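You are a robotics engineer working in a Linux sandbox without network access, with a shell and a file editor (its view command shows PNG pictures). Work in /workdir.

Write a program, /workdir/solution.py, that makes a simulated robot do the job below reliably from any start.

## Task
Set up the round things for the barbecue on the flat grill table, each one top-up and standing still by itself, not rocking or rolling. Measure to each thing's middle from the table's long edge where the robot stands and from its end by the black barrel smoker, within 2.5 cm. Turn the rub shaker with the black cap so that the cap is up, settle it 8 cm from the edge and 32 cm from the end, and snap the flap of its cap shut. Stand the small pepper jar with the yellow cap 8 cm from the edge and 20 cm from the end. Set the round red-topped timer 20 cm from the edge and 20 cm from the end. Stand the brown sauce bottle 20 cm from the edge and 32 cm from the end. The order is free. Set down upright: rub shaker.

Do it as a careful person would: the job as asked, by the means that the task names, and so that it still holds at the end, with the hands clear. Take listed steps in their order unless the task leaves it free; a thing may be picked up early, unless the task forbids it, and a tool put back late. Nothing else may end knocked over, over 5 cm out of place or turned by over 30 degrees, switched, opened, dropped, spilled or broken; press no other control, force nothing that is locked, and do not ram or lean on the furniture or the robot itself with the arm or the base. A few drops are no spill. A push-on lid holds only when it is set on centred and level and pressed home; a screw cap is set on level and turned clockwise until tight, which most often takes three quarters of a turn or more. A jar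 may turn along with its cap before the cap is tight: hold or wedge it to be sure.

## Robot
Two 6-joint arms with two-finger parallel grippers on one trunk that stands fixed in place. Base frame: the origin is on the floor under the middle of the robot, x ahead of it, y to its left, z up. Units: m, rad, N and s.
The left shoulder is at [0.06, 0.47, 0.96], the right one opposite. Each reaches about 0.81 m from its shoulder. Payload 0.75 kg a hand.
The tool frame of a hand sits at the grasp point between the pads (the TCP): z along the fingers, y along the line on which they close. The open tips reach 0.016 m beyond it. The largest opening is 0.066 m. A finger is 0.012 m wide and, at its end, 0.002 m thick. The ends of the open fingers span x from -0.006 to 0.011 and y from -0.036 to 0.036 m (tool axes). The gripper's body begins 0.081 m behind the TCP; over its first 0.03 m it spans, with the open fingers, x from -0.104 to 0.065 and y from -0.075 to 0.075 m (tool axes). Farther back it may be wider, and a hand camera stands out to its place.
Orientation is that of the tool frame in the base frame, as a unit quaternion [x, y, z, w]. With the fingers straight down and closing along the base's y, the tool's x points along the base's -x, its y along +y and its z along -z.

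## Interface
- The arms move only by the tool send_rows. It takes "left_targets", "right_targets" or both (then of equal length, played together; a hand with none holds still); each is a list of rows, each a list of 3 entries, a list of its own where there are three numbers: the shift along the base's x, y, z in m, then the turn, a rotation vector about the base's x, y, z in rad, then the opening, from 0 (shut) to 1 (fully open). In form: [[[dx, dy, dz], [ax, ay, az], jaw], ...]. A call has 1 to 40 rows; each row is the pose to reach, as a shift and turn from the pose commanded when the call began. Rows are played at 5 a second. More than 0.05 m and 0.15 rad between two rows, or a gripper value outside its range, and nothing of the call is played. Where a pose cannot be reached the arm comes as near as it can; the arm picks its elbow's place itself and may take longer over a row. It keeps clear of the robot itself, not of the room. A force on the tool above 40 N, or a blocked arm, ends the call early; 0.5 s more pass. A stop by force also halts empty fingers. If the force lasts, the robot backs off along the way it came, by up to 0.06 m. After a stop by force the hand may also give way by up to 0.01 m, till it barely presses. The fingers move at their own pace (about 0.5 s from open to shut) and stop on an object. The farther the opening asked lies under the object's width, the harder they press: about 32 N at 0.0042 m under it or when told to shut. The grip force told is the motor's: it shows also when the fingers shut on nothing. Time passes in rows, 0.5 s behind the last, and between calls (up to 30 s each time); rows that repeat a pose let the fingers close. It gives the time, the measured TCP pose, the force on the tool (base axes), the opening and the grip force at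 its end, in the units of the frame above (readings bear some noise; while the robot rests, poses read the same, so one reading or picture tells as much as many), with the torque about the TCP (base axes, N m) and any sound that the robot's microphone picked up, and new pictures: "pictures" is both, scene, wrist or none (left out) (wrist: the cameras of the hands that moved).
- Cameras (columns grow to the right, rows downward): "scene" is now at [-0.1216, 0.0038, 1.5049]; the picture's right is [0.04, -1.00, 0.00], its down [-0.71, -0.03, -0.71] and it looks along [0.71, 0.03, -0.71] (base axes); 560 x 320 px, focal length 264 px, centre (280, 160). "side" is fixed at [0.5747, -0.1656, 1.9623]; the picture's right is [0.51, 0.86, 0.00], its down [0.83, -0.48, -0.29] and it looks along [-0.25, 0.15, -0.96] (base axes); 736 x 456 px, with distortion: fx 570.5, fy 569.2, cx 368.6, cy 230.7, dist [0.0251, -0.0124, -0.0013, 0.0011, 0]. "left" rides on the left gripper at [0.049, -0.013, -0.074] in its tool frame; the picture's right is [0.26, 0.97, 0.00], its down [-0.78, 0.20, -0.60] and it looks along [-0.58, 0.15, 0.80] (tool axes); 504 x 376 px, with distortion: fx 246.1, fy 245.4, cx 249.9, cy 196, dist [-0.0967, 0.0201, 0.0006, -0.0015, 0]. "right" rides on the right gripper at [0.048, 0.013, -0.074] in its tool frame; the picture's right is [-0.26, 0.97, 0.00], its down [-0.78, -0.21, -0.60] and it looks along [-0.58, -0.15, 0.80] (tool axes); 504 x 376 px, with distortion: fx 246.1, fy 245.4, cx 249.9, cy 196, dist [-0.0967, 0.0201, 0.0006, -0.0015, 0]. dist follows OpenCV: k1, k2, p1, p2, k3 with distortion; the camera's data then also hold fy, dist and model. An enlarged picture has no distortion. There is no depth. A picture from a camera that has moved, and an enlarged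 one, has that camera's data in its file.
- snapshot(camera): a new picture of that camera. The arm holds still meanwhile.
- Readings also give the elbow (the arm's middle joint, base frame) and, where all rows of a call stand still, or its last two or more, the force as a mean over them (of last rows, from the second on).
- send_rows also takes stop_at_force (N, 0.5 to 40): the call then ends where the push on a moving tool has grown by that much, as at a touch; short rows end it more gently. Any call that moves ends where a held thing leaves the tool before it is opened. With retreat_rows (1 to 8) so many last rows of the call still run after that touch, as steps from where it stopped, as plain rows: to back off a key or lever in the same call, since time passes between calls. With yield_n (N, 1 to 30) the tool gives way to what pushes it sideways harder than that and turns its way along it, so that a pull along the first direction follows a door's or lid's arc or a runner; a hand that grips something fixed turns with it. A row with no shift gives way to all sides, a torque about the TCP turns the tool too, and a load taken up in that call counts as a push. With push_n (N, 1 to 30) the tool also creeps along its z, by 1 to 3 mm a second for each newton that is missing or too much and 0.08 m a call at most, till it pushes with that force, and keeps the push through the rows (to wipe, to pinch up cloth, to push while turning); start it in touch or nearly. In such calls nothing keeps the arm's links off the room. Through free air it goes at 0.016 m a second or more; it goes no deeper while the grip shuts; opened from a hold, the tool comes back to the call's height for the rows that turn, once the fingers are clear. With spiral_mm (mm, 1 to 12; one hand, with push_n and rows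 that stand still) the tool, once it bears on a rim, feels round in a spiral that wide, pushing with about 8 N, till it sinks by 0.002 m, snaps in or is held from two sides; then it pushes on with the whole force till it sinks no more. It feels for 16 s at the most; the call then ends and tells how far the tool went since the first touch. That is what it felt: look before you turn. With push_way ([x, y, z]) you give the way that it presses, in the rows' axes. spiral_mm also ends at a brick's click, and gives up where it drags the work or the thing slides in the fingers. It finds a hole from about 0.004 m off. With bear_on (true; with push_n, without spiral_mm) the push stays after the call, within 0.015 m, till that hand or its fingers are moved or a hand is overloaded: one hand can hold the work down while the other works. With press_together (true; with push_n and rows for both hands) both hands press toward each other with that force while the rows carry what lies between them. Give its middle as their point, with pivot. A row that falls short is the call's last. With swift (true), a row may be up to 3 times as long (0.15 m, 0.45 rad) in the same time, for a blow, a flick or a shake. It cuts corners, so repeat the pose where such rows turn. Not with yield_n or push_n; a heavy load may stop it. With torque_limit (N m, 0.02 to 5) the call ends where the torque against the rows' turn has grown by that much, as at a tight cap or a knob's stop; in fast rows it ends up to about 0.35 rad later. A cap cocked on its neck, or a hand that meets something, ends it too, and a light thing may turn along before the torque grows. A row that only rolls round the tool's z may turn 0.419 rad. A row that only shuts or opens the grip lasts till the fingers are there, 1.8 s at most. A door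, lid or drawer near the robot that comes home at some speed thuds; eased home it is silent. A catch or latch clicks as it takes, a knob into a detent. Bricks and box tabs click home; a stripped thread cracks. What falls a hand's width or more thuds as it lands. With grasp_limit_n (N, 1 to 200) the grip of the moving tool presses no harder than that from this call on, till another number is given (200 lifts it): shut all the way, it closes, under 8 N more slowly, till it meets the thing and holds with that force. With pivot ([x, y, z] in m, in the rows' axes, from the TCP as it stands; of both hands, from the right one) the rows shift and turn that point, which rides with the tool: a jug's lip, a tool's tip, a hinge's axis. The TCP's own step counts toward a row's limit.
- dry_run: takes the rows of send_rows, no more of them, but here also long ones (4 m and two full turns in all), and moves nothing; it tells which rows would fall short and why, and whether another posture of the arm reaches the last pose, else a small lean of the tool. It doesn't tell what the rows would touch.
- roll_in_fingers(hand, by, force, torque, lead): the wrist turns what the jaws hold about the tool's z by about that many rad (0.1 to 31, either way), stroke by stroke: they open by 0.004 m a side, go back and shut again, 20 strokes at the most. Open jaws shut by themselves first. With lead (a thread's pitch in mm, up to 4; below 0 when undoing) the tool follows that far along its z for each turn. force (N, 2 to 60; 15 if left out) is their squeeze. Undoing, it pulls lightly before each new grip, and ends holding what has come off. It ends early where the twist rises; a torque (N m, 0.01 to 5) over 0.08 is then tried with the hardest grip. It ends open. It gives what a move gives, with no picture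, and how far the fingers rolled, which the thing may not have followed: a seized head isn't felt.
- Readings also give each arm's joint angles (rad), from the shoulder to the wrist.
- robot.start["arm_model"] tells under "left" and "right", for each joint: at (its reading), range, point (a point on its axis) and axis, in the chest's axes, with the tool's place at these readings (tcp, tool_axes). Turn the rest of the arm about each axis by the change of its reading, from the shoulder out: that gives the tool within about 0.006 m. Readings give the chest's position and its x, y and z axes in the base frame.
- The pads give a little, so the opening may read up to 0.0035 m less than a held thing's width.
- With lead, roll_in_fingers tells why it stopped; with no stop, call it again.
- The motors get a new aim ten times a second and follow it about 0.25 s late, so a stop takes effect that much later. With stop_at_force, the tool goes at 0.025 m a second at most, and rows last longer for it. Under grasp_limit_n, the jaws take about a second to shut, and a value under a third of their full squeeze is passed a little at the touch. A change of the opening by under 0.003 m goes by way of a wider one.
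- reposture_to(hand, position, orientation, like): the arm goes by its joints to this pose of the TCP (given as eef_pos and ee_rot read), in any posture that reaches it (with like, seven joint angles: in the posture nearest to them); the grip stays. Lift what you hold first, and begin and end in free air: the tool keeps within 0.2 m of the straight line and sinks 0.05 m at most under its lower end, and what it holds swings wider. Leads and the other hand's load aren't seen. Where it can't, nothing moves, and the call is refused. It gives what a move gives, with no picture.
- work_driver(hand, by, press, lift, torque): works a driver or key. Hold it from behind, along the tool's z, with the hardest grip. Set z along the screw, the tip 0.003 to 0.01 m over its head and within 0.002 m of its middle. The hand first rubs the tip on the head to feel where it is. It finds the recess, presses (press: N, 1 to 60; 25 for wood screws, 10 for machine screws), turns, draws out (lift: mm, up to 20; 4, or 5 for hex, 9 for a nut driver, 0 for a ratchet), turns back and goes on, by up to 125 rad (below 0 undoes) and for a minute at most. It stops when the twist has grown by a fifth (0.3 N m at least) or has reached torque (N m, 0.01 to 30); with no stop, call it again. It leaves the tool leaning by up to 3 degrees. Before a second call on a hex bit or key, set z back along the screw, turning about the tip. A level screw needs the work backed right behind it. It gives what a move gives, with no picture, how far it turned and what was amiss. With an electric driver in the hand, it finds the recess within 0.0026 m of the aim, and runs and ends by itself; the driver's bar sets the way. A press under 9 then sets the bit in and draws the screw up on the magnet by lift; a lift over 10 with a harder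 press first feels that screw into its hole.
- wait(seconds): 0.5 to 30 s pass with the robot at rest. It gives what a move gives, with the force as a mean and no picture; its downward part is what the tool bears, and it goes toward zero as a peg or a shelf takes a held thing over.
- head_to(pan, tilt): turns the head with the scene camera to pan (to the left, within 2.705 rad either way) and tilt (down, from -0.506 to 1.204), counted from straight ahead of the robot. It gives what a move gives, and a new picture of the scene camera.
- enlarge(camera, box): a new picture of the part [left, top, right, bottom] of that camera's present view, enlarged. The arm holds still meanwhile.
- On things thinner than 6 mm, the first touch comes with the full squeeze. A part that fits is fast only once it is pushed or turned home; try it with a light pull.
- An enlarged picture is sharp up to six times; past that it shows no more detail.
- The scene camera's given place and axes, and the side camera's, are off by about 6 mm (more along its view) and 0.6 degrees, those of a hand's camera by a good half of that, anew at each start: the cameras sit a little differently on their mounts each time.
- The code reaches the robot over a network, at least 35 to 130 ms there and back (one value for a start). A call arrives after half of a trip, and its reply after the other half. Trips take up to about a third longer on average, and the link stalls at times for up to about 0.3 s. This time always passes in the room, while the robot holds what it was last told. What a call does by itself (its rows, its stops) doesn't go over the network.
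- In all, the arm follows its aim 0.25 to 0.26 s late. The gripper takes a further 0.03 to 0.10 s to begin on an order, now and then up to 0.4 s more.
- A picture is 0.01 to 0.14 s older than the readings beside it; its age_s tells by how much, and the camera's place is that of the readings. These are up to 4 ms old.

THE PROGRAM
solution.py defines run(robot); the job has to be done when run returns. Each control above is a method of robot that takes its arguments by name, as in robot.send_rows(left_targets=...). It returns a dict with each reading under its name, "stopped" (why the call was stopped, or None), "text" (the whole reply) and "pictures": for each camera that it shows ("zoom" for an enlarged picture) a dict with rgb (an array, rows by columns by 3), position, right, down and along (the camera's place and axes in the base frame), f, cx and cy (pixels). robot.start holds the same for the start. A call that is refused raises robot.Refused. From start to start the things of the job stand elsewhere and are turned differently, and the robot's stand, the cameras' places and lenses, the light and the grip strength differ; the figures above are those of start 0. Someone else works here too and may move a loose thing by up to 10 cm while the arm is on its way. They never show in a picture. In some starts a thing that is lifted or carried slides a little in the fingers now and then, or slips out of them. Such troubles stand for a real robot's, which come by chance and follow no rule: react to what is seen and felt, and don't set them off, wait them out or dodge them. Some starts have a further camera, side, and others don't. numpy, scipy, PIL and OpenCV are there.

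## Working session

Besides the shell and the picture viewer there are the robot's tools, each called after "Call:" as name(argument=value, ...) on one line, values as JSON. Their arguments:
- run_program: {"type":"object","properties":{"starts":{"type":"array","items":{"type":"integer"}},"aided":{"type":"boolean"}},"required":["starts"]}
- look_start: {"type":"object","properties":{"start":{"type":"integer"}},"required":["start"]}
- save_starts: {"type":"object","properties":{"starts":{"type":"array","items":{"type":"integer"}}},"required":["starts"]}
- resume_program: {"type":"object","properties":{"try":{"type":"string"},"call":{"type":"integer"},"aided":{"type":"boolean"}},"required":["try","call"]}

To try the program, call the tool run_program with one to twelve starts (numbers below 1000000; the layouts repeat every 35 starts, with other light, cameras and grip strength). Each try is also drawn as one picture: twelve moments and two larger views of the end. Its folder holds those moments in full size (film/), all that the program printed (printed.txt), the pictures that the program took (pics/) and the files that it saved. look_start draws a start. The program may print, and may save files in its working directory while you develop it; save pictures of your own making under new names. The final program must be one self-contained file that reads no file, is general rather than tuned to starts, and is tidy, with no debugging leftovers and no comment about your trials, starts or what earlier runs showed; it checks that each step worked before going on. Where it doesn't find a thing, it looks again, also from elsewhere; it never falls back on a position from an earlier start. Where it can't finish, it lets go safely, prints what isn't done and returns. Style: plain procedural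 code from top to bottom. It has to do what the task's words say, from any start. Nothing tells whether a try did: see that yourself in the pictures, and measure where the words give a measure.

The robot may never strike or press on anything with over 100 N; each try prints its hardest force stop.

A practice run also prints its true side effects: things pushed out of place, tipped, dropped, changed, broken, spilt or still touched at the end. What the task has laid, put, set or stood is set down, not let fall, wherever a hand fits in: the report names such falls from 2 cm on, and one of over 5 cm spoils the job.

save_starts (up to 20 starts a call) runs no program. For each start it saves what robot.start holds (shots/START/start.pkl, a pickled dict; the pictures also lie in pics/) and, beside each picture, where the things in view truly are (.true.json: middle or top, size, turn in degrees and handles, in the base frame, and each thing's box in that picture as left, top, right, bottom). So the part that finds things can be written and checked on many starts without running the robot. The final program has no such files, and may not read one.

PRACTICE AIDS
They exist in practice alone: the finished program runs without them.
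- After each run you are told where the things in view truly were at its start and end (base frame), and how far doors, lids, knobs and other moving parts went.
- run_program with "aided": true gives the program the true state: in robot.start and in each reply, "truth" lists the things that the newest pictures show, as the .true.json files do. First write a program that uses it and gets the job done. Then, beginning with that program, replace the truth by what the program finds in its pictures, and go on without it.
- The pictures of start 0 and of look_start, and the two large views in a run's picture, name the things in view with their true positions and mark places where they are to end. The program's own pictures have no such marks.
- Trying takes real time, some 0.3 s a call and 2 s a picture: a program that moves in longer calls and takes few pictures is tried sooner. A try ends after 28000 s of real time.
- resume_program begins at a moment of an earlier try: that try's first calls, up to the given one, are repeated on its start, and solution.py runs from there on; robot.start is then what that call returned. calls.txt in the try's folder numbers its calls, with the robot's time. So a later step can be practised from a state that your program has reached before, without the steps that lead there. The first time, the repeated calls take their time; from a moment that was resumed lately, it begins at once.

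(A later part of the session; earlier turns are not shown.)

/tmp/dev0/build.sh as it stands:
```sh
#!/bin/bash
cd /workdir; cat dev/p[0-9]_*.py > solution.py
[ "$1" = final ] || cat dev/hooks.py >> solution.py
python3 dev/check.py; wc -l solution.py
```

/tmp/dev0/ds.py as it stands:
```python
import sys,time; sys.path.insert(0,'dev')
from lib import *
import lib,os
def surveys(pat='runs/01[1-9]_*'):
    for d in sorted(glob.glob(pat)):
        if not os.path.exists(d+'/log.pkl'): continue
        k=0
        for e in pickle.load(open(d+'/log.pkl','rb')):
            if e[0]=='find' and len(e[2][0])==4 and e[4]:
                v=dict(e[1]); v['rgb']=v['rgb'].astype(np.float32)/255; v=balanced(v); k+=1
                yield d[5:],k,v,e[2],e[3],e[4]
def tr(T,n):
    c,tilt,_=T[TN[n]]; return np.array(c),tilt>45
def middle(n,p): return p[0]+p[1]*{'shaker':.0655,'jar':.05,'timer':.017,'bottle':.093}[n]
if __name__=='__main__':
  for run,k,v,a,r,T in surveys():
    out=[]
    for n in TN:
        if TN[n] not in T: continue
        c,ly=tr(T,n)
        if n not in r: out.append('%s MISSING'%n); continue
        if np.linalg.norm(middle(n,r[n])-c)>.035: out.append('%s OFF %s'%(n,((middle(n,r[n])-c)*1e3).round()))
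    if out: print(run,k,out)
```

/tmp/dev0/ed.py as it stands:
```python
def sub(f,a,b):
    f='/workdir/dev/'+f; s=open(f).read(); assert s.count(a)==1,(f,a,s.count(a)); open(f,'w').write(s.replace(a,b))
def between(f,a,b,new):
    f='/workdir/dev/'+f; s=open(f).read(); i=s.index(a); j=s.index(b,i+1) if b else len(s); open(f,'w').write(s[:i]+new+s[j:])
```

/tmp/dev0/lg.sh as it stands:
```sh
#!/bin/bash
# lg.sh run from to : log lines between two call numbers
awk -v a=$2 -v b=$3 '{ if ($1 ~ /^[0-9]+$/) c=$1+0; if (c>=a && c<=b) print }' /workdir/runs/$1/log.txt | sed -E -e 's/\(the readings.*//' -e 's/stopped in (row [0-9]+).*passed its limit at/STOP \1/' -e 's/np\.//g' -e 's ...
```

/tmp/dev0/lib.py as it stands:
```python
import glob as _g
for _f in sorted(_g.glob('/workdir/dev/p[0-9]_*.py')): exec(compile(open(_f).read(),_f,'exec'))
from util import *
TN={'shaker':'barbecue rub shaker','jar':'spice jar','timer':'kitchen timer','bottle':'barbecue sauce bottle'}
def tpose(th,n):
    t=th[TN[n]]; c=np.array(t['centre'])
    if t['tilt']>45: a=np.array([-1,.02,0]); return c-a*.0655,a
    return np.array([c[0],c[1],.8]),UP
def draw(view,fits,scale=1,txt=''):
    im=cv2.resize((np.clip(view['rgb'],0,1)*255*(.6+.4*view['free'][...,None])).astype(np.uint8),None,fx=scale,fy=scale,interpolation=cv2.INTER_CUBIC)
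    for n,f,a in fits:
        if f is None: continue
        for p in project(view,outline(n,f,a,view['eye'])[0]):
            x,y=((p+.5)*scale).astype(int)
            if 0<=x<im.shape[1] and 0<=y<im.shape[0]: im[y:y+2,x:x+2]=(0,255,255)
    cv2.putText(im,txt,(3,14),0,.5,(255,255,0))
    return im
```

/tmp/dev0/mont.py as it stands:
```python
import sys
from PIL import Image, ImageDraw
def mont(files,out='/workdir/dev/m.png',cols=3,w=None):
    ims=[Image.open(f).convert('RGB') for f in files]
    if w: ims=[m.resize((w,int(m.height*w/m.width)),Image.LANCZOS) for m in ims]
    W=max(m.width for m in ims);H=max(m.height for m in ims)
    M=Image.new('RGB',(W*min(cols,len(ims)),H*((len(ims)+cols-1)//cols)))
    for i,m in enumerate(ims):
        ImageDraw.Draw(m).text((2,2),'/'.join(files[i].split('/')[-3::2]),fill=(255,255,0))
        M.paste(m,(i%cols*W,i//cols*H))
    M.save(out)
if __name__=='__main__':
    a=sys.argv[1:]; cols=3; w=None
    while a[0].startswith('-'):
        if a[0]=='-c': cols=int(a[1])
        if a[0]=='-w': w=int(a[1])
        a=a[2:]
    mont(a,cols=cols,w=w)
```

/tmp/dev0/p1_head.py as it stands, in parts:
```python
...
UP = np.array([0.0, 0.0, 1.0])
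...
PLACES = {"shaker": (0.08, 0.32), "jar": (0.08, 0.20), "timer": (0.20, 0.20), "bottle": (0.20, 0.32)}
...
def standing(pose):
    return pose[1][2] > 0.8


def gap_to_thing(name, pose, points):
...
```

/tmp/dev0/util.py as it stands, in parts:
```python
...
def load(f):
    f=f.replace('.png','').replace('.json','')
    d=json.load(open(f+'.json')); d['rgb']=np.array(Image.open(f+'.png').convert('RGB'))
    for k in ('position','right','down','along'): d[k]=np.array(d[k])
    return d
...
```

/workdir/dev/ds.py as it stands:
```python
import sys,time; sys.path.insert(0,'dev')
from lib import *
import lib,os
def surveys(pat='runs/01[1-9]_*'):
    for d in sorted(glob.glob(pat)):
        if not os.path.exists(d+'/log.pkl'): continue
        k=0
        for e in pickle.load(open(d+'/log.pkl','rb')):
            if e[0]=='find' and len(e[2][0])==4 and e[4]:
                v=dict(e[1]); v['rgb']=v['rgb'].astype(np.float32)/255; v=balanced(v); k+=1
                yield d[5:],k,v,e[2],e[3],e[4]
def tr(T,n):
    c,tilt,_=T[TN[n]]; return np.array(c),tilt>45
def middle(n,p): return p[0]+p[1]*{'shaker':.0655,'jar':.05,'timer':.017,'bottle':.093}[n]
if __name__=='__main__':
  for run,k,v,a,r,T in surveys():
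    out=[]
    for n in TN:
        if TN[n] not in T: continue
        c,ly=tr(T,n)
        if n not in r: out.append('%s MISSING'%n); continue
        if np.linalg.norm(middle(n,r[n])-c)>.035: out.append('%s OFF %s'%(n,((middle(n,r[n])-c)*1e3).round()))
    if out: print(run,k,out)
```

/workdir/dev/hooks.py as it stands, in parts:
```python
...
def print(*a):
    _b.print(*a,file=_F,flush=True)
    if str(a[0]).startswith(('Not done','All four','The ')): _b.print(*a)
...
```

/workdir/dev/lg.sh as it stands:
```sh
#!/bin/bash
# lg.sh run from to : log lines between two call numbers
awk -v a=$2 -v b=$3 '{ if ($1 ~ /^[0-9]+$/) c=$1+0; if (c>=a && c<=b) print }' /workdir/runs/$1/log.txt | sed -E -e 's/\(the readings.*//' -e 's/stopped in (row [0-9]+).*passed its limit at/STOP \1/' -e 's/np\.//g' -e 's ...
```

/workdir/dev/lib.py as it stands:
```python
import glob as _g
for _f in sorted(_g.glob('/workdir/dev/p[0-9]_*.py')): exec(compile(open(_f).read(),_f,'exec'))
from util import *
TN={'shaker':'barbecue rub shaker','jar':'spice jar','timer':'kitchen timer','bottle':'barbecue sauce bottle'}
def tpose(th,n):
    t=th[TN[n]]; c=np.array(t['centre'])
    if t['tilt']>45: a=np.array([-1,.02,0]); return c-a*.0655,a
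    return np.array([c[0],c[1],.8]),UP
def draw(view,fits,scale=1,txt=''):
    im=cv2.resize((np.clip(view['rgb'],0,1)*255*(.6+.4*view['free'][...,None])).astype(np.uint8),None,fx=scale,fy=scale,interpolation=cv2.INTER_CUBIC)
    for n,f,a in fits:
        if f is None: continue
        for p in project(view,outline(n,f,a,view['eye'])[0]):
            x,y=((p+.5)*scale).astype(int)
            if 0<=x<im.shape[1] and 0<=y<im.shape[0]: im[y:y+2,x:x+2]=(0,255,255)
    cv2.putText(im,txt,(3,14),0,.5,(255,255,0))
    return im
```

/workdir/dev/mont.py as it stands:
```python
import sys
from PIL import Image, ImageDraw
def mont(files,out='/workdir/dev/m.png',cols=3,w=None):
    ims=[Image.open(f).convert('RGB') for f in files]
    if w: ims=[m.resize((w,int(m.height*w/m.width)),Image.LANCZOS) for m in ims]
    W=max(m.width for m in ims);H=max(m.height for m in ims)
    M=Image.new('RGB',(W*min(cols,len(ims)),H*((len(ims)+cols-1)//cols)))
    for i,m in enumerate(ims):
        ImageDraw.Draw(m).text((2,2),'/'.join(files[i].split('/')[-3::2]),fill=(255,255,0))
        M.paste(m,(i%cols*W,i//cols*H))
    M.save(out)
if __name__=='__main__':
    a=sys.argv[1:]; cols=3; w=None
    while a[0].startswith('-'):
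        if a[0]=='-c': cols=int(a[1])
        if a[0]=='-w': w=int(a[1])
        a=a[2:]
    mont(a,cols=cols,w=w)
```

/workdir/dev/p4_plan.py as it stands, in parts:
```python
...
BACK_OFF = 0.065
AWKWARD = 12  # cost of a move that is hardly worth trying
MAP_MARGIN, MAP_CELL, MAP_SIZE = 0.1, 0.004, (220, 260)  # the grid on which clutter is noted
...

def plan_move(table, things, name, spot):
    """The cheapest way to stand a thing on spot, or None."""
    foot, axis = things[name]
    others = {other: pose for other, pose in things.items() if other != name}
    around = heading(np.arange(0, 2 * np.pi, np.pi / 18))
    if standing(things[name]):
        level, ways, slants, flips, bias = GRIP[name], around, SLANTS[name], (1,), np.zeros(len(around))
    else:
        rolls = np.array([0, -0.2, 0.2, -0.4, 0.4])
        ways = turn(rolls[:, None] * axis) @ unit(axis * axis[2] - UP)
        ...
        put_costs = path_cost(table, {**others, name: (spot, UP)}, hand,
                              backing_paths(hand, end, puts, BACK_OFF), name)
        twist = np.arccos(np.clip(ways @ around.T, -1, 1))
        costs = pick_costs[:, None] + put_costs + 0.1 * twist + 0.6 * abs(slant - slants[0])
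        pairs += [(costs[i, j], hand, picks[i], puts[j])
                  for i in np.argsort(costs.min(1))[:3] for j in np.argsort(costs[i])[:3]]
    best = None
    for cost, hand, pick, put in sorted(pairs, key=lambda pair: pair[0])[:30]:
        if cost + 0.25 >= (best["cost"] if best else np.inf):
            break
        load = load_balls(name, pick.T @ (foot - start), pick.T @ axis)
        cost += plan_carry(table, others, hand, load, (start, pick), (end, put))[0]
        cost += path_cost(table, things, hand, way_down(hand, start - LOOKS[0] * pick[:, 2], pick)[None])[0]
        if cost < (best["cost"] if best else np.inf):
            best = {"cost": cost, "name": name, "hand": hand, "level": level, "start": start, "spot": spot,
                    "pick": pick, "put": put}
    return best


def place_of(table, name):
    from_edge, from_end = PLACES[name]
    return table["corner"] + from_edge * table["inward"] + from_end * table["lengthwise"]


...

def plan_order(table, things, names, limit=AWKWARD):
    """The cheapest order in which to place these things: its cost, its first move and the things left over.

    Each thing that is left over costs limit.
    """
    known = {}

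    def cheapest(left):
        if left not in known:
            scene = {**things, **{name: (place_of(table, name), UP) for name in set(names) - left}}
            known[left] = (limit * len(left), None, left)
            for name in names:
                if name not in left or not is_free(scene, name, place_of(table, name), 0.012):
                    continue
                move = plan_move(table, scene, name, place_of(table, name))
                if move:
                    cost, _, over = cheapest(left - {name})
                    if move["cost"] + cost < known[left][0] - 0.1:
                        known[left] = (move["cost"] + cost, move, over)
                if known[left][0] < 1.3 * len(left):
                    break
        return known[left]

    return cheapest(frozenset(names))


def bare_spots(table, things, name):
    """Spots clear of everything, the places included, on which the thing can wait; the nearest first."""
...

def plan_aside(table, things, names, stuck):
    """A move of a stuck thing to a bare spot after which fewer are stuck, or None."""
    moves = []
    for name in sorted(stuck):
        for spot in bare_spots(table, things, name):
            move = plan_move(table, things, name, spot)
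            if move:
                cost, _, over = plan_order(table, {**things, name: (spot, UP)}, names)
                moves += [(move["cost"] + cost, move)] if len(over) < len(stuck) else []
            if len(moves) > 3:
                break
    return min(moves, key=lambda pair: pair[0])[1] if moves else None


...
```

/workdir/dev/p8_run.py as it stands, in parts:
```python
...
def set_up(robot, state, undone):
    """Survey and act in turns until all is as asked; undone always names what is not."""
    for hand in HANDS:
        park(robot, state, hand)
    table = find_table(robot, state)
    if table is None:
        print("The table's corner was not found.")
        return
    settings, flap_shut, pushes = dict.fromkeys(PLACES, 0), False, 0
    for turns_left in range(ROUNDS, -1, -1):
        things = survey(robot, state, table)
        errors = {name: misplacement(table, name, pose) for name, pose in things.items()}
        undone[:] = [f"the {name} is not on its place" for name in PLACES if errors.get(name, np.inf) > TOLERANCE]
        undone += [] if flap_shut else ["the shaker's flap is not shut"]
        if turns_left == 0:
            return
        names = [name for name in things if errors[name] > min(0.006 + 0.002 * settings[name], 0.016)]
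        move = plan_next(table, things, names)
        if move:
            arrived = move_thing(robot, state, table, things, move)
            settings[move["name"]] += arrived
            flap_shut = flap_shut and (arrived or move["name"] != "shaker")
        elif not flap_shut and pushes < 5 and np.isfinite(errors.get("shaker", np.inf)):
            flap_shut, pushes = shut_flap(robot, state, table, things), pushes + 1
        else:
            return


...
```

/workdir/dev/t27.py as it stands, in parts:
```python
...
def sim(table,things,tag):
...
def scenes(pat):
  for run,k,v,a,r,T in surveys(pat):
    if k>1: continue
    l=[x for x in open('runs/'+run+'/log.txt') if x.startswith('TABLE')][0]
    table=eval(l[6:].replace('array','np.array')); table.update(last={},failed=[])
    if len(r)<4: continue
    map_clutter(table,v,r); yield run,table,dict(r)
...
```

View /workdir/runs/021_start11/film.png

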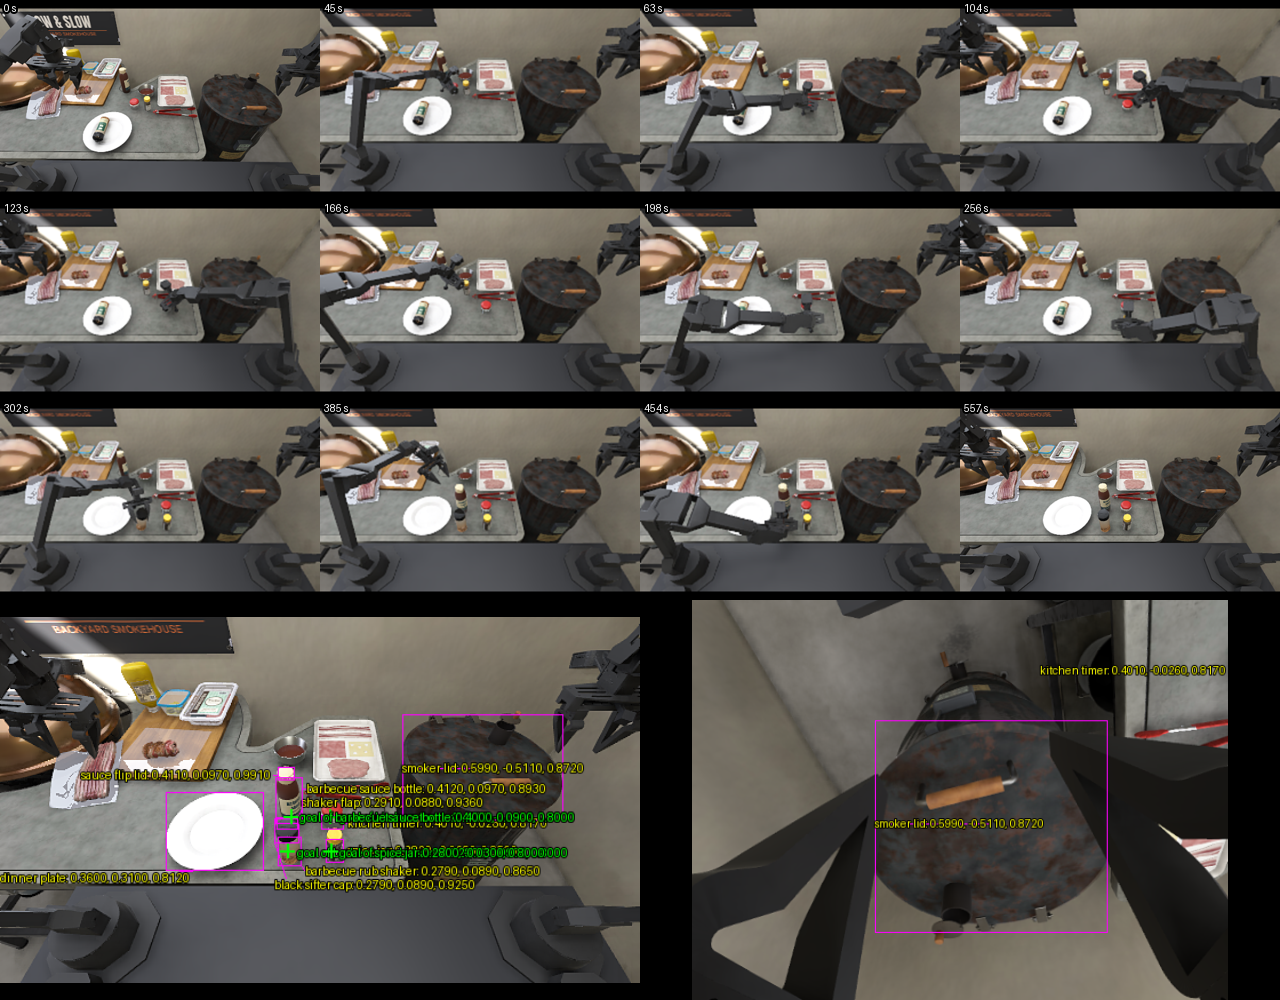

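```bash
cd /workdir; dev/lg.sh 021_start21 158 178; echo ======; grep -n -B22 "TAKE None" runs/021_start23/log.txt | cut -c1-170 | sed -E 's/ +/ /g'
```

```text
158 mv l [0.6461 0.105 0.9743] err [-0.3 0.2 -0.1] lat -0.1 0.3deg F [1.4, -2.9, 1.7] w 0.066 
159 mv l [0.6688 0.0785 0.9647] err [-0.2 0.7 -2.5] lat 0.6 0.3deg F [-20.0, 12.5, 4.4] w 0.066 
 TRUTH sauce bottle ((0.654, 0.056, 0.893), 0
160 jaw 0.0 0.0561 [0.6692 0.0779 0.965 ] 27.5 
TAKE (([150.3, 0. , 30.8]), ([11. , 24.6, 11.2]), ([-2.7, -1.7, -7.2]))
 TRUTH sauce bottle ((0.656, 0.059, 0.894), 1
163 mv l [0.6707 0.0793 0.9648] err [1.5 1.4 -25.2] lat 4.8 2.1deg F [-0.1, 0.3, -12.1] w 0.0561 
 TRUTH sauce bottle ((0.654, 0.056, 0.896), 1
164 mv l [0.6695 0.0769 0.9671] err [0.3 -1. -22.9] lat 2.1 2.0deg F [13.0, -7.7, -19.6] w 0.0561 
 TRUTH sauce bottle ((0.657, 0.057, 0.9), 0
165 mv l [0.6711 0.0776 0.9707] err [1.9 -0.3 -19.3] lat 3.3 1.6deg F [20.6, -12.7, -25.2] w 0.0561 
166 held bottle turn 0.0 slide 0.0 aside 0.0
 TRUTH sauce bottle ((0.657, 0.057, 0.901), 1
167 mv l [0.6717 0.0783 0.9718] err [0.8 1.1 -18.7] lat 3.5 0.3deg F [2.6, -1.3, -0.6] w 0.0561 STOP row 3 40 N 
 TRUTH sauce bottle ((0.656, 0.058, 0.899), 1
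168 mv l [0.6711 0.0768 0.9696] err [0.2 -0.4 -20.9] lat 2.3 1.7deg F [3.3, 0.0, -9.8] w 0.0561 
 TRUTH sauce bottle ((0.657, 0.056, 0.905), 1
169 mv l [0.6716 0.0763 0.9751] err [0.7 -0.9 -15.4] lat 1.7 1.5deg F [4.5, -3.5, -16.0] w 0.0561 
 TRUTH sauce bottle ((0.659, 0.057, 0.906), 1
170 mv l [0.6731 0.0773 0.9767] err [2.2 0.1 -13.8] lat 3.3 1.1deg F [3.2, -3.2, -1.0] w 0.0561 STOP row 4 40 N 
 TRUTH sauce bottle ((0.656, 0.057, 0.902), 1
171 mv l [0.6707 0.0766 0.9726] err [-0.2 -0.6 -17.9] lat 1.6 1.7deg F [15.9, -8.9, -10.9] w 0.0561 
 TRUTH sauce bottle ((0.647, 0.053, 0.895), 1
172 mv l [0.662 0.0727 0.9664] err [255.5 163.6 -23.9] lat 266.6 39.6deg F [-20.0, 12.8, 0.9] w 0.0561 STOP row 5 40 N 
 TRUTH sauce bottle ((0.385, -0.107, 0.904), 3
173 mv l [0.4096 -0.0889 0.9794] err [3.1 2. -10.9] lat 4.5 1.2deg F [-10.1, 11.6, -2.4] w 0.0561 
 TRUTH sauce bottle ((0.383, -0.11, 0.906), 4
174 mv l [0.4069 -0.0906 0.9811] err [0.1 -0.1 0.6] lat 0.0 0.5deg F [1.9, -2.1, -3.0] w 0.0561 
175 held bottle turn -3.0 slide -4.1 aside -0.6
CARRY True
176 mv l [0.4071 -0.0904 0.9821] err [0.2 0.2 5. ] lat -0.4 0.7deg F [3.2, -3.6, 2.6] w 0.0561 
 TRUTH sauce bottle ((0.384, -0.109, 0.903), 4
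177 mv l [0.4082 -0.0899 0.9791] err [1.3 0.7 1. ] lat 1.2 0.4deg F [-9.8, 7.5, 0.1] w 0.0561 
 TRUTH sauce bottle ((0.382, -0.109, 0.898), 3
178 mv l [0.4065 -0.0902 0.9737] err [-0.4 0.4 -1.4] lat -0.2 0.5deg F [0.1, 1.9, 1.1] w 0.0561 
 TRUTH sauce bottle ((0.38, -0.11, 0.896), 4
======
41-29 mv r [ 0.2857 -0.229 0.8674] err [ 0.9 -0.1 0.8] lat -0.6 0.4deg F [0.5, -0.5, 4.4] w 0.0392 
42- TRUTH spice jar ((0.282, -0.238, 0.851), 3, None)
43-30 mv r [ 0.2835 -0.2283 0.8651] err [-1.3 0.6 1.7] lat 0.6 0.2deg F [2.2, -1.1, 6.7] w 0.0392 
44- TRUTH spice jar ((0.282, -0.238, 0.851), 2, None)
45-31 mv r [ 0.2842 -0.2275 0.865 ] err [-0.6 1.4 3.9] lat -0.5 0.7deg F [-13.4, -3.6, 11.5] w 0.0392 
46- TRUTH spice jar ((0.283, -0.238, 0.851), 2, None)
47- borne True
48- TRUTH spice jar ((0.281, -0.239, 0.85), 0, None)
49-33 jaw 1.0 0.066 [ 0.2859 -0.2297 0.8639] 0.1 
50-34 mv r [ 0.3134 -0.265 0.9104] err [-2.1 -0.1 0.6] lat 1.7 0.8deg F [-0.6, 1.4, -9.9] w 0.066 
51-35 mv r [ 0.3035 -0.4691 1.1603] err [3.2 0.9 2.3] lat 0.9 2.1deg F [-9.0, 1.2, -8.7] w 0.066 
52-36 find bottle 0.60 jar 0.59 timer 0.65 shaker 0.24 shaker~ 0.63
53-36 SURVEY {'bottle': ([252.2, 188.8], np.True_), 'jar': ([1.0, -6.7], np.True_), 'timer': ([161.7, 198.2], np.True_), 'shaker': ([152.7, 258.8], np.False_)}
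54-PLAN timer/r c4.2 sl0.95 az40>170 [ 0.403 -0.2371 0.8 ]
55-37 mv r [ 0.4978 -0.0922 0.9308] err [-4.4 -1. -9.2] lat 2.1 0.3deg F [0.7, -0.4, 6.6] w 0.066 
56-39 near timer 0.60 vs expected [-7.7 2.3 4.5] axis [ 0.031 -0.075 0.997]
57- merged [ 0.5597 -0.0432 0.8285] [3.7 1.6 0. ]
58- TRUTH kitchen timer ((0.564, 0.027, 0.817), 0, None)
59-40 mv r [ 0.5242 -0.0743 0.8924] err [ 0.2 -1.2 -1.2] lat -1.1 0.9deg F [-14.3, -9.9, 3.0] w 0.066 
60- TRUTH kitchen timer ((0.565, 0.029, 0.817), 0, None)
61- TRUTH kitchen timer ((0.568, 0.053, 0.817), 0, None)
62-42 near timer 0.10 vs expected [-11.8 10. 12.2] axis [ 0.023 -0.058 0.998]
63:TAKE None
--
256- TRUTH barbecue sauce bottle ((0.392, -0.113, 0.894), 1, None)
257-176 mv l [ 0.3825 -0.1146 0.9696] err [-0.1 0.4 3.1] lat 0.2 0.6deg F [-4.7, 3.4, 2.1] w 0.04 
258- TRUTH barbecue sauce bottle ((0.392, -0.114, 0.894), 1, None)
259-177 mv l [ 0.3824 -0.116 0.9699] err [-0.2 -1. 3.4] lat 0.1 0.4deg F [-9.0, 13.9, 2.2] w 0.04 
260-178 held bottle turn 2.6 slide -4.1 aside -6.8
261-CARRY True
262- TRUTH barbecue sauce bottle ((0.393, -0.113, 0.893), 0, None)
263-179 mv l [ 0.3841 -0.1156 0.9695] err [1.7 0.4 3.6] lat 2.0 0.8deg F [5.1, -5.9, 6.1] w 0.04 
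264- TRUTH barbecue sauce bottle ((0.392, -0.113, 0.893), 0, None)
265-180 mv l [ 0.3833 -0.1158 0.9693] err [0.9 0.2 3.8] lat 1.2 0.7deg F [6.3, -3.8, 7.2] w 0.04 
266- TRUTH barbecue sauce bottle ((0.392, -0.113, 0.893), 1, None)
267- borne True
268- TRUTH barbecue sauce bottle ((0.393, -0.113, 0.893), 0, None)
269-182 jaw 1.0 0.066 [ 0.3802 -0.115 0.9657] 0.1 
270-183 mv l [ 0.3803 -0.0568 0.9894] err [ 0.8 -0.9 -3.3] lat 0.5 1.1deg F [13.6, -15.4, -4.6] w 0.066 
271-184 mv l [0.2995 0.471 1.1779] err [-0.8 1. 19.9] lat 1.0 1.8deg F [2.5, 0.6, 5.2] w 0.066 
272-185 find bottle 0.47 jar 0.58 timer 0.64 shaker 0.60
273-185 SURVEY {'bottle': ([-5.2, -0.6], np.True_), 'jar': ([1.1, -6.8], np.True_), 'timer': ([5.7, -7.3], np.True_), 'shaker': ([6.0, -11.8], np.True_)}
274-PLAN shaker/r c0.5 sl0.70 az-30>-30 [ 0.2829 -0.1172 0.8 ]
275-186 mv r [ 0.1892 -0.0751 0.9619] err [-7. 0.4 -0.3] lat -3.2 2.7deg F [-1.1, 1.9, 5.3] w 0.066 
276-188 near shaker 0.39 vs expected [-50.4 30.3 7.9] axis [ 0.015 -0.005 1. ]
277- merged [ 0.2391 -0.099 0.8803] [ 0.2 0.4 -0. ]
278:TAKE None
```

```bash
cd /workdir; grep -B10 "TAKE None" runs/021_start20/log.txt | cut -c1-170 | sed -E 's/ +/ /g'; grep -E "CAP az|TRUTH shaker flap|PUSH|FLAP|SOUND" runs/021_start20/log.txt | tail -22; grep -B1 "CAP az" runs/021_start20/log.txt
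```

```text
8 mv r [ 0.4662 -0.1357 0.9337] err [-2.7 -1.8 -6.2] lat -2.2 1.2deg F [2.2, 4.4, 6.7] w 0.066 
9 find shaker 0.00 shaker~ 0.57
10 near timer 0.68 vs expected [-3.1 21.3 3.5] axis [-0.02 -0.025 0.999]
 merged [ 0.5444 -0.1291 0.8279] [ 1.3 -1. 0. ]
 TRUTH kitchen timer ((0.536, -0.183, 0.817), 0, None)
11 mv r [ 0.497 -0.1232 0.8911] err [-1.5 -2.2 -1.9] lat -2.4 0.5deg F [-11.5, -10.5, 3.2] w 0.066 
 TRUTH kitchen timer ((0.527, -0.213, 0.817), 0, None)
12 mv r [ 0.4988 -0.1219 0.8913] err [ 0.3 -0.9 -1.7] lat -0.8 0.3deg F [-11.4, -14.2, 1.5] w 0.066 
13 find shaker 0.00 shaker~ 0.57
14 near timer 0.08 vs expected [-14.8 -1.1 -6.6] axis [-0.007 -0.034 0.999]
TAKE None
      TRUTH shaker flap ((0.279, -0.204, 0.965), None, 61.9)
   CAP az 2 el 52 holes 0.13 dir 118 hinge 70 0.25
   CAP az 95 el 41 holes 0.00 dir 0 hinge 65 0.17
      TRUTH shaker flap ((0.29, -0.187, 0.947), None, 54.9)
      TRUTH shaker flap ((0.284, -0.202, 0.946), None, 54.3)
PUSH False
      TRUTH shaker flap ((0.284, -0.2, 0.945), None, 43.4)
      TRUTH shaker flap ((0.285, -0.199, 0.942), None, 31.3)
      TRUTH shaker flap ((0.285, -0.198, 0.94), None, 19.2)
      SOUND ['heard: click']
      TRUTH shaker flap ((0.285, -0.198, 0.936), None, 0.0)
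PUSH True
   CAP az 94 el 40 holes 0.00 dir 0 hinge 70 0.25
FLAP True
190    near shaker 0.58 vs expected [ 1.4 17.9  2.5] axis [-0.008 -0.033  0.999]
   CAP az 2 el 52 holes 0.13 dir 118 hinge 70 0.25
--
193    near shaker 0.61 vs expected [ 3.9 13.1  3.3] axis [-0.019  0.003  1.   ]
   CAP az 95 el 41 holes 0.00 dir 0 hinge 65 0.17
--
238    near shaker 0.61 vs expected [ 4.8 14.7  2.9] axis [-0.024 -0.013  1.   ]
   CAP az 94 el 40 holes 0.00 dir 0 hinge 70 0.25
```

```bash
cd /workdir; dev/lg.sh 021_start23 158 176; ls runs/021_start23/dbg_188*; grep -h -E "held bottle" runs/0{19,21}_*/log.txt | awk '{printf "%s/%s ", $5,$7}'; echo; for r in runs/0{19,21}_*; do awk '/PLAN bottle/{p=1;w=""} p&&/jaw 0.0/{w0=$4} p&&/ mv /{for(i=1;i<=NF;i++) if($i=="w") w=$(i+1)} p&&/CARRY/{printf "%s>%s ", w0,w; p=0}' $r/log.txt; done
```

```text
159 near bottle 0.50 vs expected [1.1 -0.1 0.8] axis [-0.026 -0.102 0.994]
 merged [0.6353 0.0732 0.9509] [6.3 -0.8 -1.6]
160 mv l [0.6127 0.0982 0.9638] err [-0.8 -1. 0.6] lat -1.2 0.2deg F [-14.4, 7.4, 4.6] w 0.066 
161 mv l [0.6356 0.0744 0.9504] err [0.3 1.2 -0.5] lat 1.0 0.2deg F [-13.7, 10.1, 3.3] w 0.066 
162 jaw 0.0 0.0572 [0.636 0.0736 0.9507] 23.0 
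TAKE (([145.9, 0. , 54.3]), ([-20.3, 1.1, -5.1]), ([-0.1, 4.3, 4.9]))
 TRUTH sauce bottle ((0.642, 0.073, 0.894), 1
165 mv l [0.634 0.0727 0.9535] err [-2. -0.9 -22.2] lat -3.8 1.8deg F [-0.5, -1.8, -11.4] w 0.0568 
 TRUTH sauce bottle ((0.649, 0.077, 0.901), 0
166 mv l [0.6399 0.0758 0.9613] err [3.9 2.2 -14.4] lat 3.3 1.4deg F [12.1, -4.6, -15.9] w 0.0568 
 TRUTH sauce bottle ((0.647, 0.075, 0.899), 1
167 mv l [0.6379 0.0744 0.9586] err [1.9 0.8 -17.1] lat 0.7 1.4deg F [-6.3, 2.8, -0.3] w 0.0568 STOP row 3 40 N 
 TRUTH sauce bottle ((0.644, 0.074, 0.898), 1
168 mv l [0.6361 0.0732 0.9578] err [0.1 -0.4 -17.9] lat -1.5 1.8deg F [20.2, -11.0, -8.4] w 0.0568 
 TRUTH sauce bottle ((0.644, 0.073, 0.899), 1
169 held bottle turn 0.0 slide 0.0 aside 0.0
 TRUTH sauce bottle ((0.644, 0.074, 0.906), 1
170 mv l [0.6362 0.0728 0.9661] err [-0.3 -1. -10.8] lat -1.5 0.9deg F [4.3, -4.0, -14.6] w 0.0568 
 TRUTH sauce bottle ((0.645, 0.075, 0.906), 1
171 mv l [0.6374 0.0737 0.9669] err [0.9 -0.1 -10. ] lat 0.0 0.7deg F [26.4, -12.9, -15.6] w 0.0568 
 TRUTH sauce bottle ((0.643, 0.075, 0.906), 2
172 mv l [0.6361 0.0736 0.9664] err [-0.4 -0.2 -10.5] lat -1.1 1.2deg F [26.0, -15.2, -19.9] w 0.0568 
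 TRUTH sauce bottle ((0.644, 0.073, 0.908), 1
173 mv l [0.6362 0.0725 0.9681] err [252.9 187. -7.9] lat 246.3 40.0deg F [-2.6, 0.5, -1.3] w 0.0568 STOP row 3 40 N 
 TRUTH sauce bottle ((0.392, -0.111, 0.893), 0
174 mv l [0.3831 -0.1132 0.9699] err [-0.2 1.3 -6.1] lat -0.8 0.8deg F [-13.0, 17.0, -0.8] w 0.0402 
 TRUTH sauce bottle ((0.392, -0.113, 0.893), 1
175 mv l [0.3827 -0.1148 0.9698] err [0.1 0.2 3.3] lat 0.4 0.4deg F [2.5, -0.2, 3.0] w 0.0402 
 TRUTH sauce bottle ((0.392, -0.113, 0.894), 1
176 mv l [0.3825 -0.1146 0.9696] err [-0.1 0.4 3.1] lat 0.2 0.6deg F [-4.7, 3.4, 2.1] w 0.04 
 TRUTH sauce bottle ((0.392, -0.114, 0.894), 1
runs/021_start23/dbg_188_24.jpg
0.0/0.0 0.0/0.0 0.0/0.0 0.0/0.0 0.0/0.0 0.0/0.0 0.0/0.0 0.0/0.0 -0.3/-9.5 3.3/-3.3 0.0/0.0 0.0/0.0 0.0/0.0 -6.4/0.1 0.0/0.0 0.0/0.0 0.0/0.0 0.0/0.0 6.6/-4.0 0.0/0.0 0.0/0.0 0.0/0.0 0.0/0.0 0.0/0.0 0.0/0.0 -4.2/-1.5 0.0/0.0 0.0/0.0 0.0/0.0 0.0/0.0 0.0/0.0 -0.5/-1.0 0.0/0.0 0.0/0.0 0.0/0.0 0.0/0.0 0.0/0.0 -3.0/-4.1 0.0/0.0 0.0/0.0 0.0/0.0 0.0/0.0 0.0/0.0 0.0/0.0 0.0/0.0 2.6/-4.1 0.0/0.0 0.0/0.0 
0.0544>0.0544 0.0592>0.0581 0.0577>0.0574 0.0571>0.0571 0.0577>0.0409 0.0577>0.0577 0.0541>0.0386 0.0581>0.0581 0.0411>0.0411 0.055>0.048 0.0569>0.0569 0.0577>0.0577 0.0551>0.0551 0.0578>0.0578 0.058>0.058 0.058>0.058 0.0564>0.0564 0.0573>0.0569 0.0561>0.0561 0.0568>0.0568 0.0557>0.0557 0.0588>0.0586 0.0572>0.04 0.0557>0.0557 
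```

```bash
cd /workdir; python3 dev/mont.py -c 3 -w 504 runs/021_start23/dbg_188_24.jpg runs/021_start20/dbg_190_*.jpg runs/021_start20/dbg_193_*.jpg; dev/lg.sh 021_start23 186 200
```

```text
186 mv r [0.1892 -0.0751 0.9619] err [-7. 0.4 -0.3] lat -3.2 2.7deg F [-1.1, 1.9, 5.3] w 0.066 
188 near shaker 0.39 vs expected [-50.4 30.3 7.9] axis [0.015 -0.005 1. ]
 merged [0.2391 -0.099 0.8803] [0.2 0.4 -0. ]
TAKE None
189 mv r [0.147 -0.0481 1.0017] err [1.8 0.8 -0.3] lat 1.6 0.7deg F [3.5, -19.4, -3.1] w 0.066 
190 mv r [0.3026 -0.4692 1.1645] err [2.3 0.8 6.5] lat 0.8 1.8deg F [5.8, 0.9, 8.3] w 0.066 
191 find bottle 0.47 jar 0.58 timer 0.64 shaker 0.60
191 SURVEY {'bottle': ([-5.3, -0.6], True_), 'jar': ([1.1, -6.8], True_), 'timer': ([5.7, -7.3], True_), 'shaker': ([6.1, -11.9], True_)}
PLAN shaker/l c0.5 sl0.70 az-30>-30 [0.2829 -0.1172 0.8 ]
192 mv l [0.1956 -0.0757 0.9541] err [-0.6 -0.1 -8.1] lat -0.4 1.2deg F [-0.9, -2.9, 6.6] w 0.066 
194 near shaker 0.50 vs expected [-20.7 -15.8 2.5] axis [-0.049 -0.004 0.999]
 merged [0.2663 -0.145 0.8728] [0.1 -1.4 0. ]
195 mv l [0.2143 -0.1132 0.922 ] err [1. 1.2 -2.3] lat 1.5 0.3deg F [-1.8, 19.7, 1.7] w 0.066 
197 near shaker 0.66 vs expected [1.9 2. -0.4] axis [-0.045 -0.007 0.999]
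 merged [0.2686 -0.1416 0.872 ] [-0.3 -1.6 -1.6]
198 mv l [0.2362 -0.1233 0.9023] err [-1.3 0.3 0. ] lat -0.4 0.4deg F [-1.8, 19.1, 2.4] w 0.066 
200 near shaker 0.61 vs expected [1.5 0.8 0. ] axis [-0.046 -0.016 0.999]
 merged [0.2702 -0.1402 0.8721] [-0.1 -1.5 -2.9]
```

View /workdir/dev/m.png

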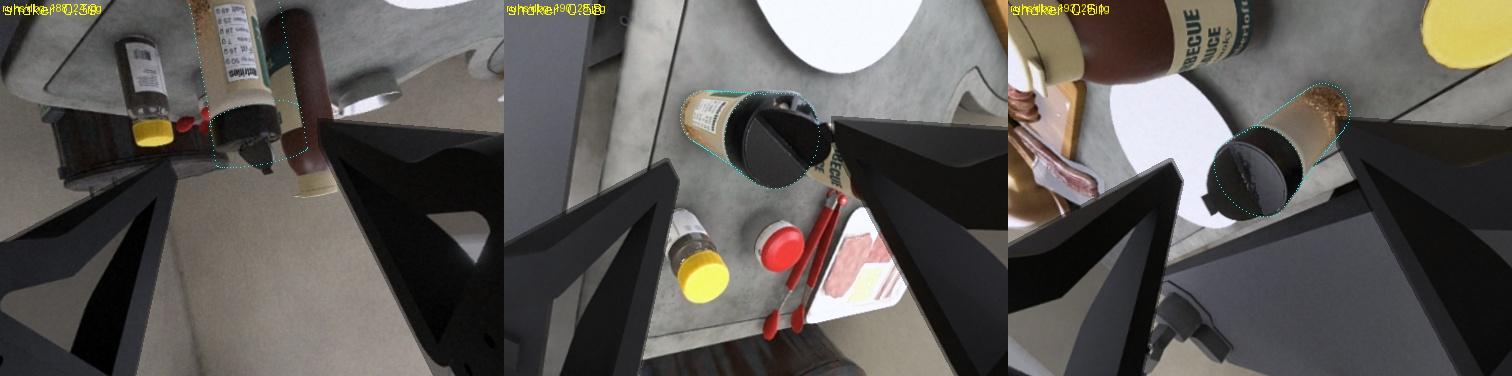

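```bash
cd /workdir; cat > dev/t28.py <<'E'
from ds import *
import re
rows=[]; first=[]
for d in sorted(glob.glob('runs/01[5-9]_*')+glob.glob('runs/021_*')):
    if not os.path.exists(d+'/log.pkl'): continue
    l=[x for x in open(d+'/log.txt') if x.startswith('TABLE')]
    if not l: continue
    table=eval(l[0][6:].replace('array','np.array'))
    c=table['corner']; true=np.array([.2 if c[0]<.225 else .25, round((c[1]+.03)/.05)*.05-.03])
    last={}
    for e in pickle.load(open(d+'/log.pkl','rb')):
        if e[0]=='find' and len(e[2][0])==4 and e[4]:
            for n,p in e[3].items():
                if TN[n] not in e[4] or not standing(p): continue
                m=(p[0]-place_of(table,n))[:2]; t=np.array(e[4][TN[n]][0][:2])-true-PLACES[n]
                if np.linalg.norm(m)<.04:
                    if n not in last: first.append((n,np.linalg.norm(m)*1e3))
                    last[n]=(m*1e3,t*1e3)
    print(d[5:],' '.join('%s %s'%(n[0],(m-t).round().astype(int)) for n,(m,t) in sorted(last.items())))
    rows+=[(n,m,t) for n,(m,t) in last.items()]
for n in TN:
    D=np.array([m-t for k,m,t in rows if k==n]); print(n,'mean',D.mean(0).round(1),'sd',D.std(0).round(1),'max',np.linalg.norm(D,axis=1).max().round(1),'first',sorted(round(x) for k,x in first if k==n))
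E
timeout 500 python3 dev/t28.py
```

```text
015_start0 b [-2  2] j [-2  2] s [-2  1] t [1 0]
015_start13 b [1 5] j [-1  5] s [0 5] t [2 2]
015_start2 b [-8 -6] j [-2 -3] s [-1 -7] t [-4 -5]
015_start9 b [-4 -8] j [-2 -5] s [-1 -7] t [-3 -5]
016_start1 b [3 1] j [ 1 -1] s [0 1] t [3 0]
016_start12 b [-4 -3] j [-2 -1] s [-1 -3] t [-1 -2]
016_start3 b [-1 -2] j [0 0] t [1 0]
016_start4 b [1 0] j [-1  0] s [0 1] t [ 1 -1]
016_start6 b [-4 -2] j [-2  0] s [-2 -1] t [-2 -2]
016_start7 b [2 0] j [-1 -1] s [0 0] t [ 2 -1]
017_start1 
017_start10 b [ 0 -1] j [ 0 -1] s [ 0 -2] t [ 0 -1]
017_start3 b [-3 -1] j [-2  0] s [ 0 -1] t [0 0]
017_start5 b [-2 -3] j [-2 -1] s [ 0 -1] t [ 0 -2]
018_start10 b [ 0 -2] j [ 0 -1] s [ 0 -1] t [ 1 -2]
018_start11 b [-3 -3] j [-1 -1] s [ 1 -2] t [-2 -1]
019_start1 b [ 2 -1] j [ 1 -1] s [ 0 -1] t [ 2 -1]
019_start14 b [3 2] j [0 2] s [0 2] t [3 1]
019_start15 b [-1 -2] j [-1  0] s [ 0 -1] t [-1 -1]
019_start16 b [ 2 -1] j [ 1 -2] s [0 0] t [ 2 -2]
019_start17 b [-2 -2] j [-1 -1] s [ 0 -2] t [-1 -2]
019_start18 b [-3 -3] j [-2 -1] s [-1 -2] t [-1 -1]
019_start19 b [4 2] j [1 1] s [0 2] t [3 1]
019_start8 b [ 2 -1] j [0 0] s [0 1] t [ 2 -1]
021_start10 b [ 0 -2] j [-1 -1] s [-1 -1] t [ 0 -1]
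021_start11 b [-3 -3] j [-1 -1] s [ 0 -2] t [-2 -2]
021_start20 b [0 1] j [-1  1] s [-1  2] t [0 0]
021_start21 b [5 3] j [1 1] s [0 4] t [3 1]
021_start22 b [4 1] j [1 0] s [1 2] t [2 1]
021_start23 b [2 3] j [0 2] s [-1  3] t [3 1]
021_start24 b [-1  2] j [-2  2] s [-1  2] t [0 1]
shaker mean [-0.4 -0.3] sd [0.7 2.7] max 7.2 first [1, 3, 4, 5, 6, 6, 6, 7, 9, 10, 11, 11, 11, 13, 13, 13, 15, 16, 16, 17, 17, 17, 17, 18, 18, 20, 21, 21, 24]
jar mean [-0.7 -0.2] sd [1.  1.8] max 6.0 first [1, 2, 2, 2, 3, 3, 4, 4, 4, 5, 5, 5, 6, 6, 6, 7, 7, 7, 8, 8, 9, 10, 11, 12, 13, 13, 13, 14, 16, 20]
timer mean [ 0.5 -0.8] sd [1.9 1.5] max 6.4 first [1, 2, 2, 2, 2, 3, 3, 3, 3, 4, 4, 4, 4, 4, 4, 5, 5, 5, 6, 6, 6, 6, 6, 7, 7, 11, 11, 12, 13, 17]
bottle mean [-0.2 -0.8] sd [2.9 2.6] max 10.0 first [1, 2, 2, 3, 4, 5, 6, 6, 6, 6, 6, 6, 6, 6, 7, 8, 9, 10, 11, 11, 12, 12, 13, 16, 16, 19, 21, 21, 21, 22]
```

```bash
cd /workdir/dev; python3 - <<'E'
from ed import *
f='p4_plan.py'
sub(f,'AWKWARD = 12  # cost of a move that is hardly worth trying','COST_LIMITS = (12, 36)  # the highest cost of a move: as a rule, and where nothing else is left')
sub(f,'''def plan_move(table, things, name, spot):
    """The cheapest way to stand a thing on spot, or None."""''','''def plan_move(table, things, name, spot, limit):
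    """The cheapest way to stand a thing on spot, or None if each costs more than limit."""''')
sub(f,'''        if cost + 0.25 >= (best["cost"] if best else np.inf):''','''        if cost + 0.25 >= limit:''')
sub(f,'''        if cost < (best["cost"] if best else np.inf):
            best = {"cost": cost, "name": name, "hand": hand, "level": level, "start": start, "spot": spot,
                    "pick": pick, "put": put}''','''        if cost < limit:
            limit, best = cost, {"cost": cost, "name": name, "hand": hand, "level": level, "start": start,
                                 "spot": spot, "pick": pick, "put": put}''')
sub(f,'''def plan_order(table, things, names, limit=AWKWARD):
    """The cheapest order in which to place these things: its cost, its first move and the things left over.

    Each thing that is left over costs limit.
    """''','''def plan_order(table, things, names, limit):
    """The cheapest order in which to place these things: its cost, its first move and the things left over."""''')
sub(f,'plan_move(table, scene, name, place_of(table, name))','plan_move(table, scene, name, place_of(table, name), limit)')
between(f,'def plan_aside(',None,'''def plan_aside(table, things, names, stuck, limit):
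    """A move of a stuck thing to a bare spot after which fewer are stuck, or None."""
    moves = []
    for name in sorted(stuck):
        for spot in bare_spots(table, things, name):
            move = plan_move(table, things, name, spot, limit)
            if move:
                cost, _, over = plan_order(table, {**things, name: (spot, UP)}, names, limit)
                moves += [(move["cost"] + cost, move)] if len(over) < len(stuck) else []
            if len(moves) > 3:
                break
    return min(moves, key=lambda pair: pair[0])[1] if moves else None


def can_move(table, things, name, limit):
    spots = [place_of(table, name)] + bare_spots(table, things, name)
    return any(plan_move(table, things, name, spot, limit) for spot in spots)


def plan_room(table, things, name, limit):
    """A move that takes a neighbour out of the way of a thing that is hemmed in, or None."""
    others = sorted(set(things) - {name})
    for blockers in itertools.chain(*(itertools.combinations(others, count) for count in (1, 2, 3))):
        rest = {other: pose for other, pose in things.items() if other not in blockers}
        for other in blockers if can_move(table, rest, name, limit) else []:
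            for spot in bare_spots(table, things, other):
                move = gap_to_thing(name, things[name], spot) > 0.13 and plan_move(table, things, other, spot, limit)
                if move and can_move(table, {**rest, other: (spot, UP)}, name, limit):
                    return move
    return None


def plan_next(table, things, names):
    """The next move towards standing these things on their places, or None."""
    for limit in COST_LIMITS:
        _, move, stuck = plan_order(table, things, names, limit)
        if not stuck:
            break
        detour = plan_aside(table, things, names, stuck, limit) or plan_room(table, things, min(stuck), limit)
        if detour:
            return detour
    return move


''')
sub('p8_run.py','min(0.006 + 0.002 * settings[name], 0.016)','min(0.009 + 0.002 * settings[name], 0.015)')
E
./build.sh; cd ..; export OMP_NUM_THREADS=1 OPENBLAS_NUM_THREADS=1; (timeout 560 python3 dev/t19.py > /tmp/t19.txt 2>&1 &); cat > dev/t29.py <<'E'
from t27 import *
for run,table,things in scenes('runs/019_start19'):
    sim(table,dict(things),run)
    th=dict(things); th['jar']=(np.array([.51,.02,.8]),UP); sim(table,th,'jar moved')
for run,table,things in scenes('runs/021_start2[013]'): sim(table,dict(things),run)
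E
timeout 550 python3 dev/t29.py; cat /tmp/t19.txt
```

```text
1490 solution.py
019_start19 bl* 0.3 | tl 5.9 | jl 0.4 | bl 0.5 | sl 3.0  38s
jar moved bl* 0.3 | tl 1.8 | jl 0.7 | bl 0.5 | sl 3.0  27s
021_start20 tr 0.6 | jr 0.6 | br 0.8 | sl 3.6  31s
021_start21 jr 0.4 | tr 3.9 | sl 3.0 | bl 1.0  18s
021_start23 jr 0.4 | tr 3.9 | sl 2.9 | bl 0.8  23s
   ['shaker'] bottle left 0.8 [0.36 0.31] 2.4s
   ['bottle', 'shaker'] shaker left 0.7 [0.08 0.32] 2.4s
   ['bottle'] bottle left 0.5 [0.2  0.32] 1.0s
  end [] 0.0s
shaker [ 0.6 -0.8  0. ]
   ['shaker'] bottle right 0.4 [0.25 0.36] 1.8s
   ['shaker', 'bottle'] shaker left 9.3 [0.36 0.42] 7.9s
   ['shaker', 'bottle'] shaker left 0.9 [0.08 0.32] 1.4s
   ['bottle'] bottle right 0.4 [0.2  0.32] 0.5s
  end [] 0.0s
jar [-0.3  1.   0. ]
  end ['jar'] 9.2s
timer [0.7 0.7 0. ]
   ['timer'] bottle left 0.5 [0.36 0.47] 4.1s
   ['timer', 'bottle'] bottle left 0.3 [0.36 0.53] 4.1s
   ['timer', 'bottle'] timer left 8.8 [0.36 0.36] 14.1s
   ['timer', 'bottle'] timer left 8.1 [0.2 0.2] 2.7s
   ['bottle'] bottle left 0.5 [0.2  0.32] 1.0s
  end [] 0.0s
bottle [ 1.  -0.1  0. ]
  end ['bottle'] 7.5s
shaker [-0.6  0.8  0. ]
  end ['shaker'] 9.2s
jar [ 0.8 -0.6  0. ]
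   ['jar'] jar right 11.3 [0.08 0.2 ] 0.1s
  end [] 0.0s
timer [0.9 0.5 0. ]
   ['timer'] bottle left 0.4 [0.36 0.47] 9.5s
   ['timer', 'bottle'] timer left 31.2 [0.2 0.2] 9.1s
   ['bottle'] bottle left 0.4 [0.2  0.32] 0.5s
  end [] 0.0s
bottle [0.1 1.  0. ]
   ['bottle'] bottle left 1.6 [0.2  0.32] 1.2s
  end [] 0.0s
shaker [0.3 1.  0. ]
   ['shaker'] shaker left 8.4 [0.08 0.32] 1.0s
  end [] 0.0s
jar [-0.9  0.4  0. ]
  end ['jar'] 11.6s
timer [ 1.  -0.3  0. ]
   ['timer'] timer right 9.1 [0.2 0.2] 0.1s
  end [] 0.0s
bottle [-0.9  0.5  0. ]
   ['bottle'] shaker right 3.2 [0.08 0.09] 2.5s
   ['shaker', 'bottle'] bottle left 2.9 [0.2  0.32] 1.0s
   ['shaker'] shaker right 3.2 [0.08 0.32] 0.4s
  end [] 0.0s
shaker [0.6 0.8 0. ]
   ['shaker'] shaker left 4.2 [0.08 0.32] 0.6s
  end [] 0.0s
jar [ 0.5 -0.9  0. ]
   ['jar'] jar right 1.0 [0.08 0.2 ] 0.2s
  end [] 0.0s
```

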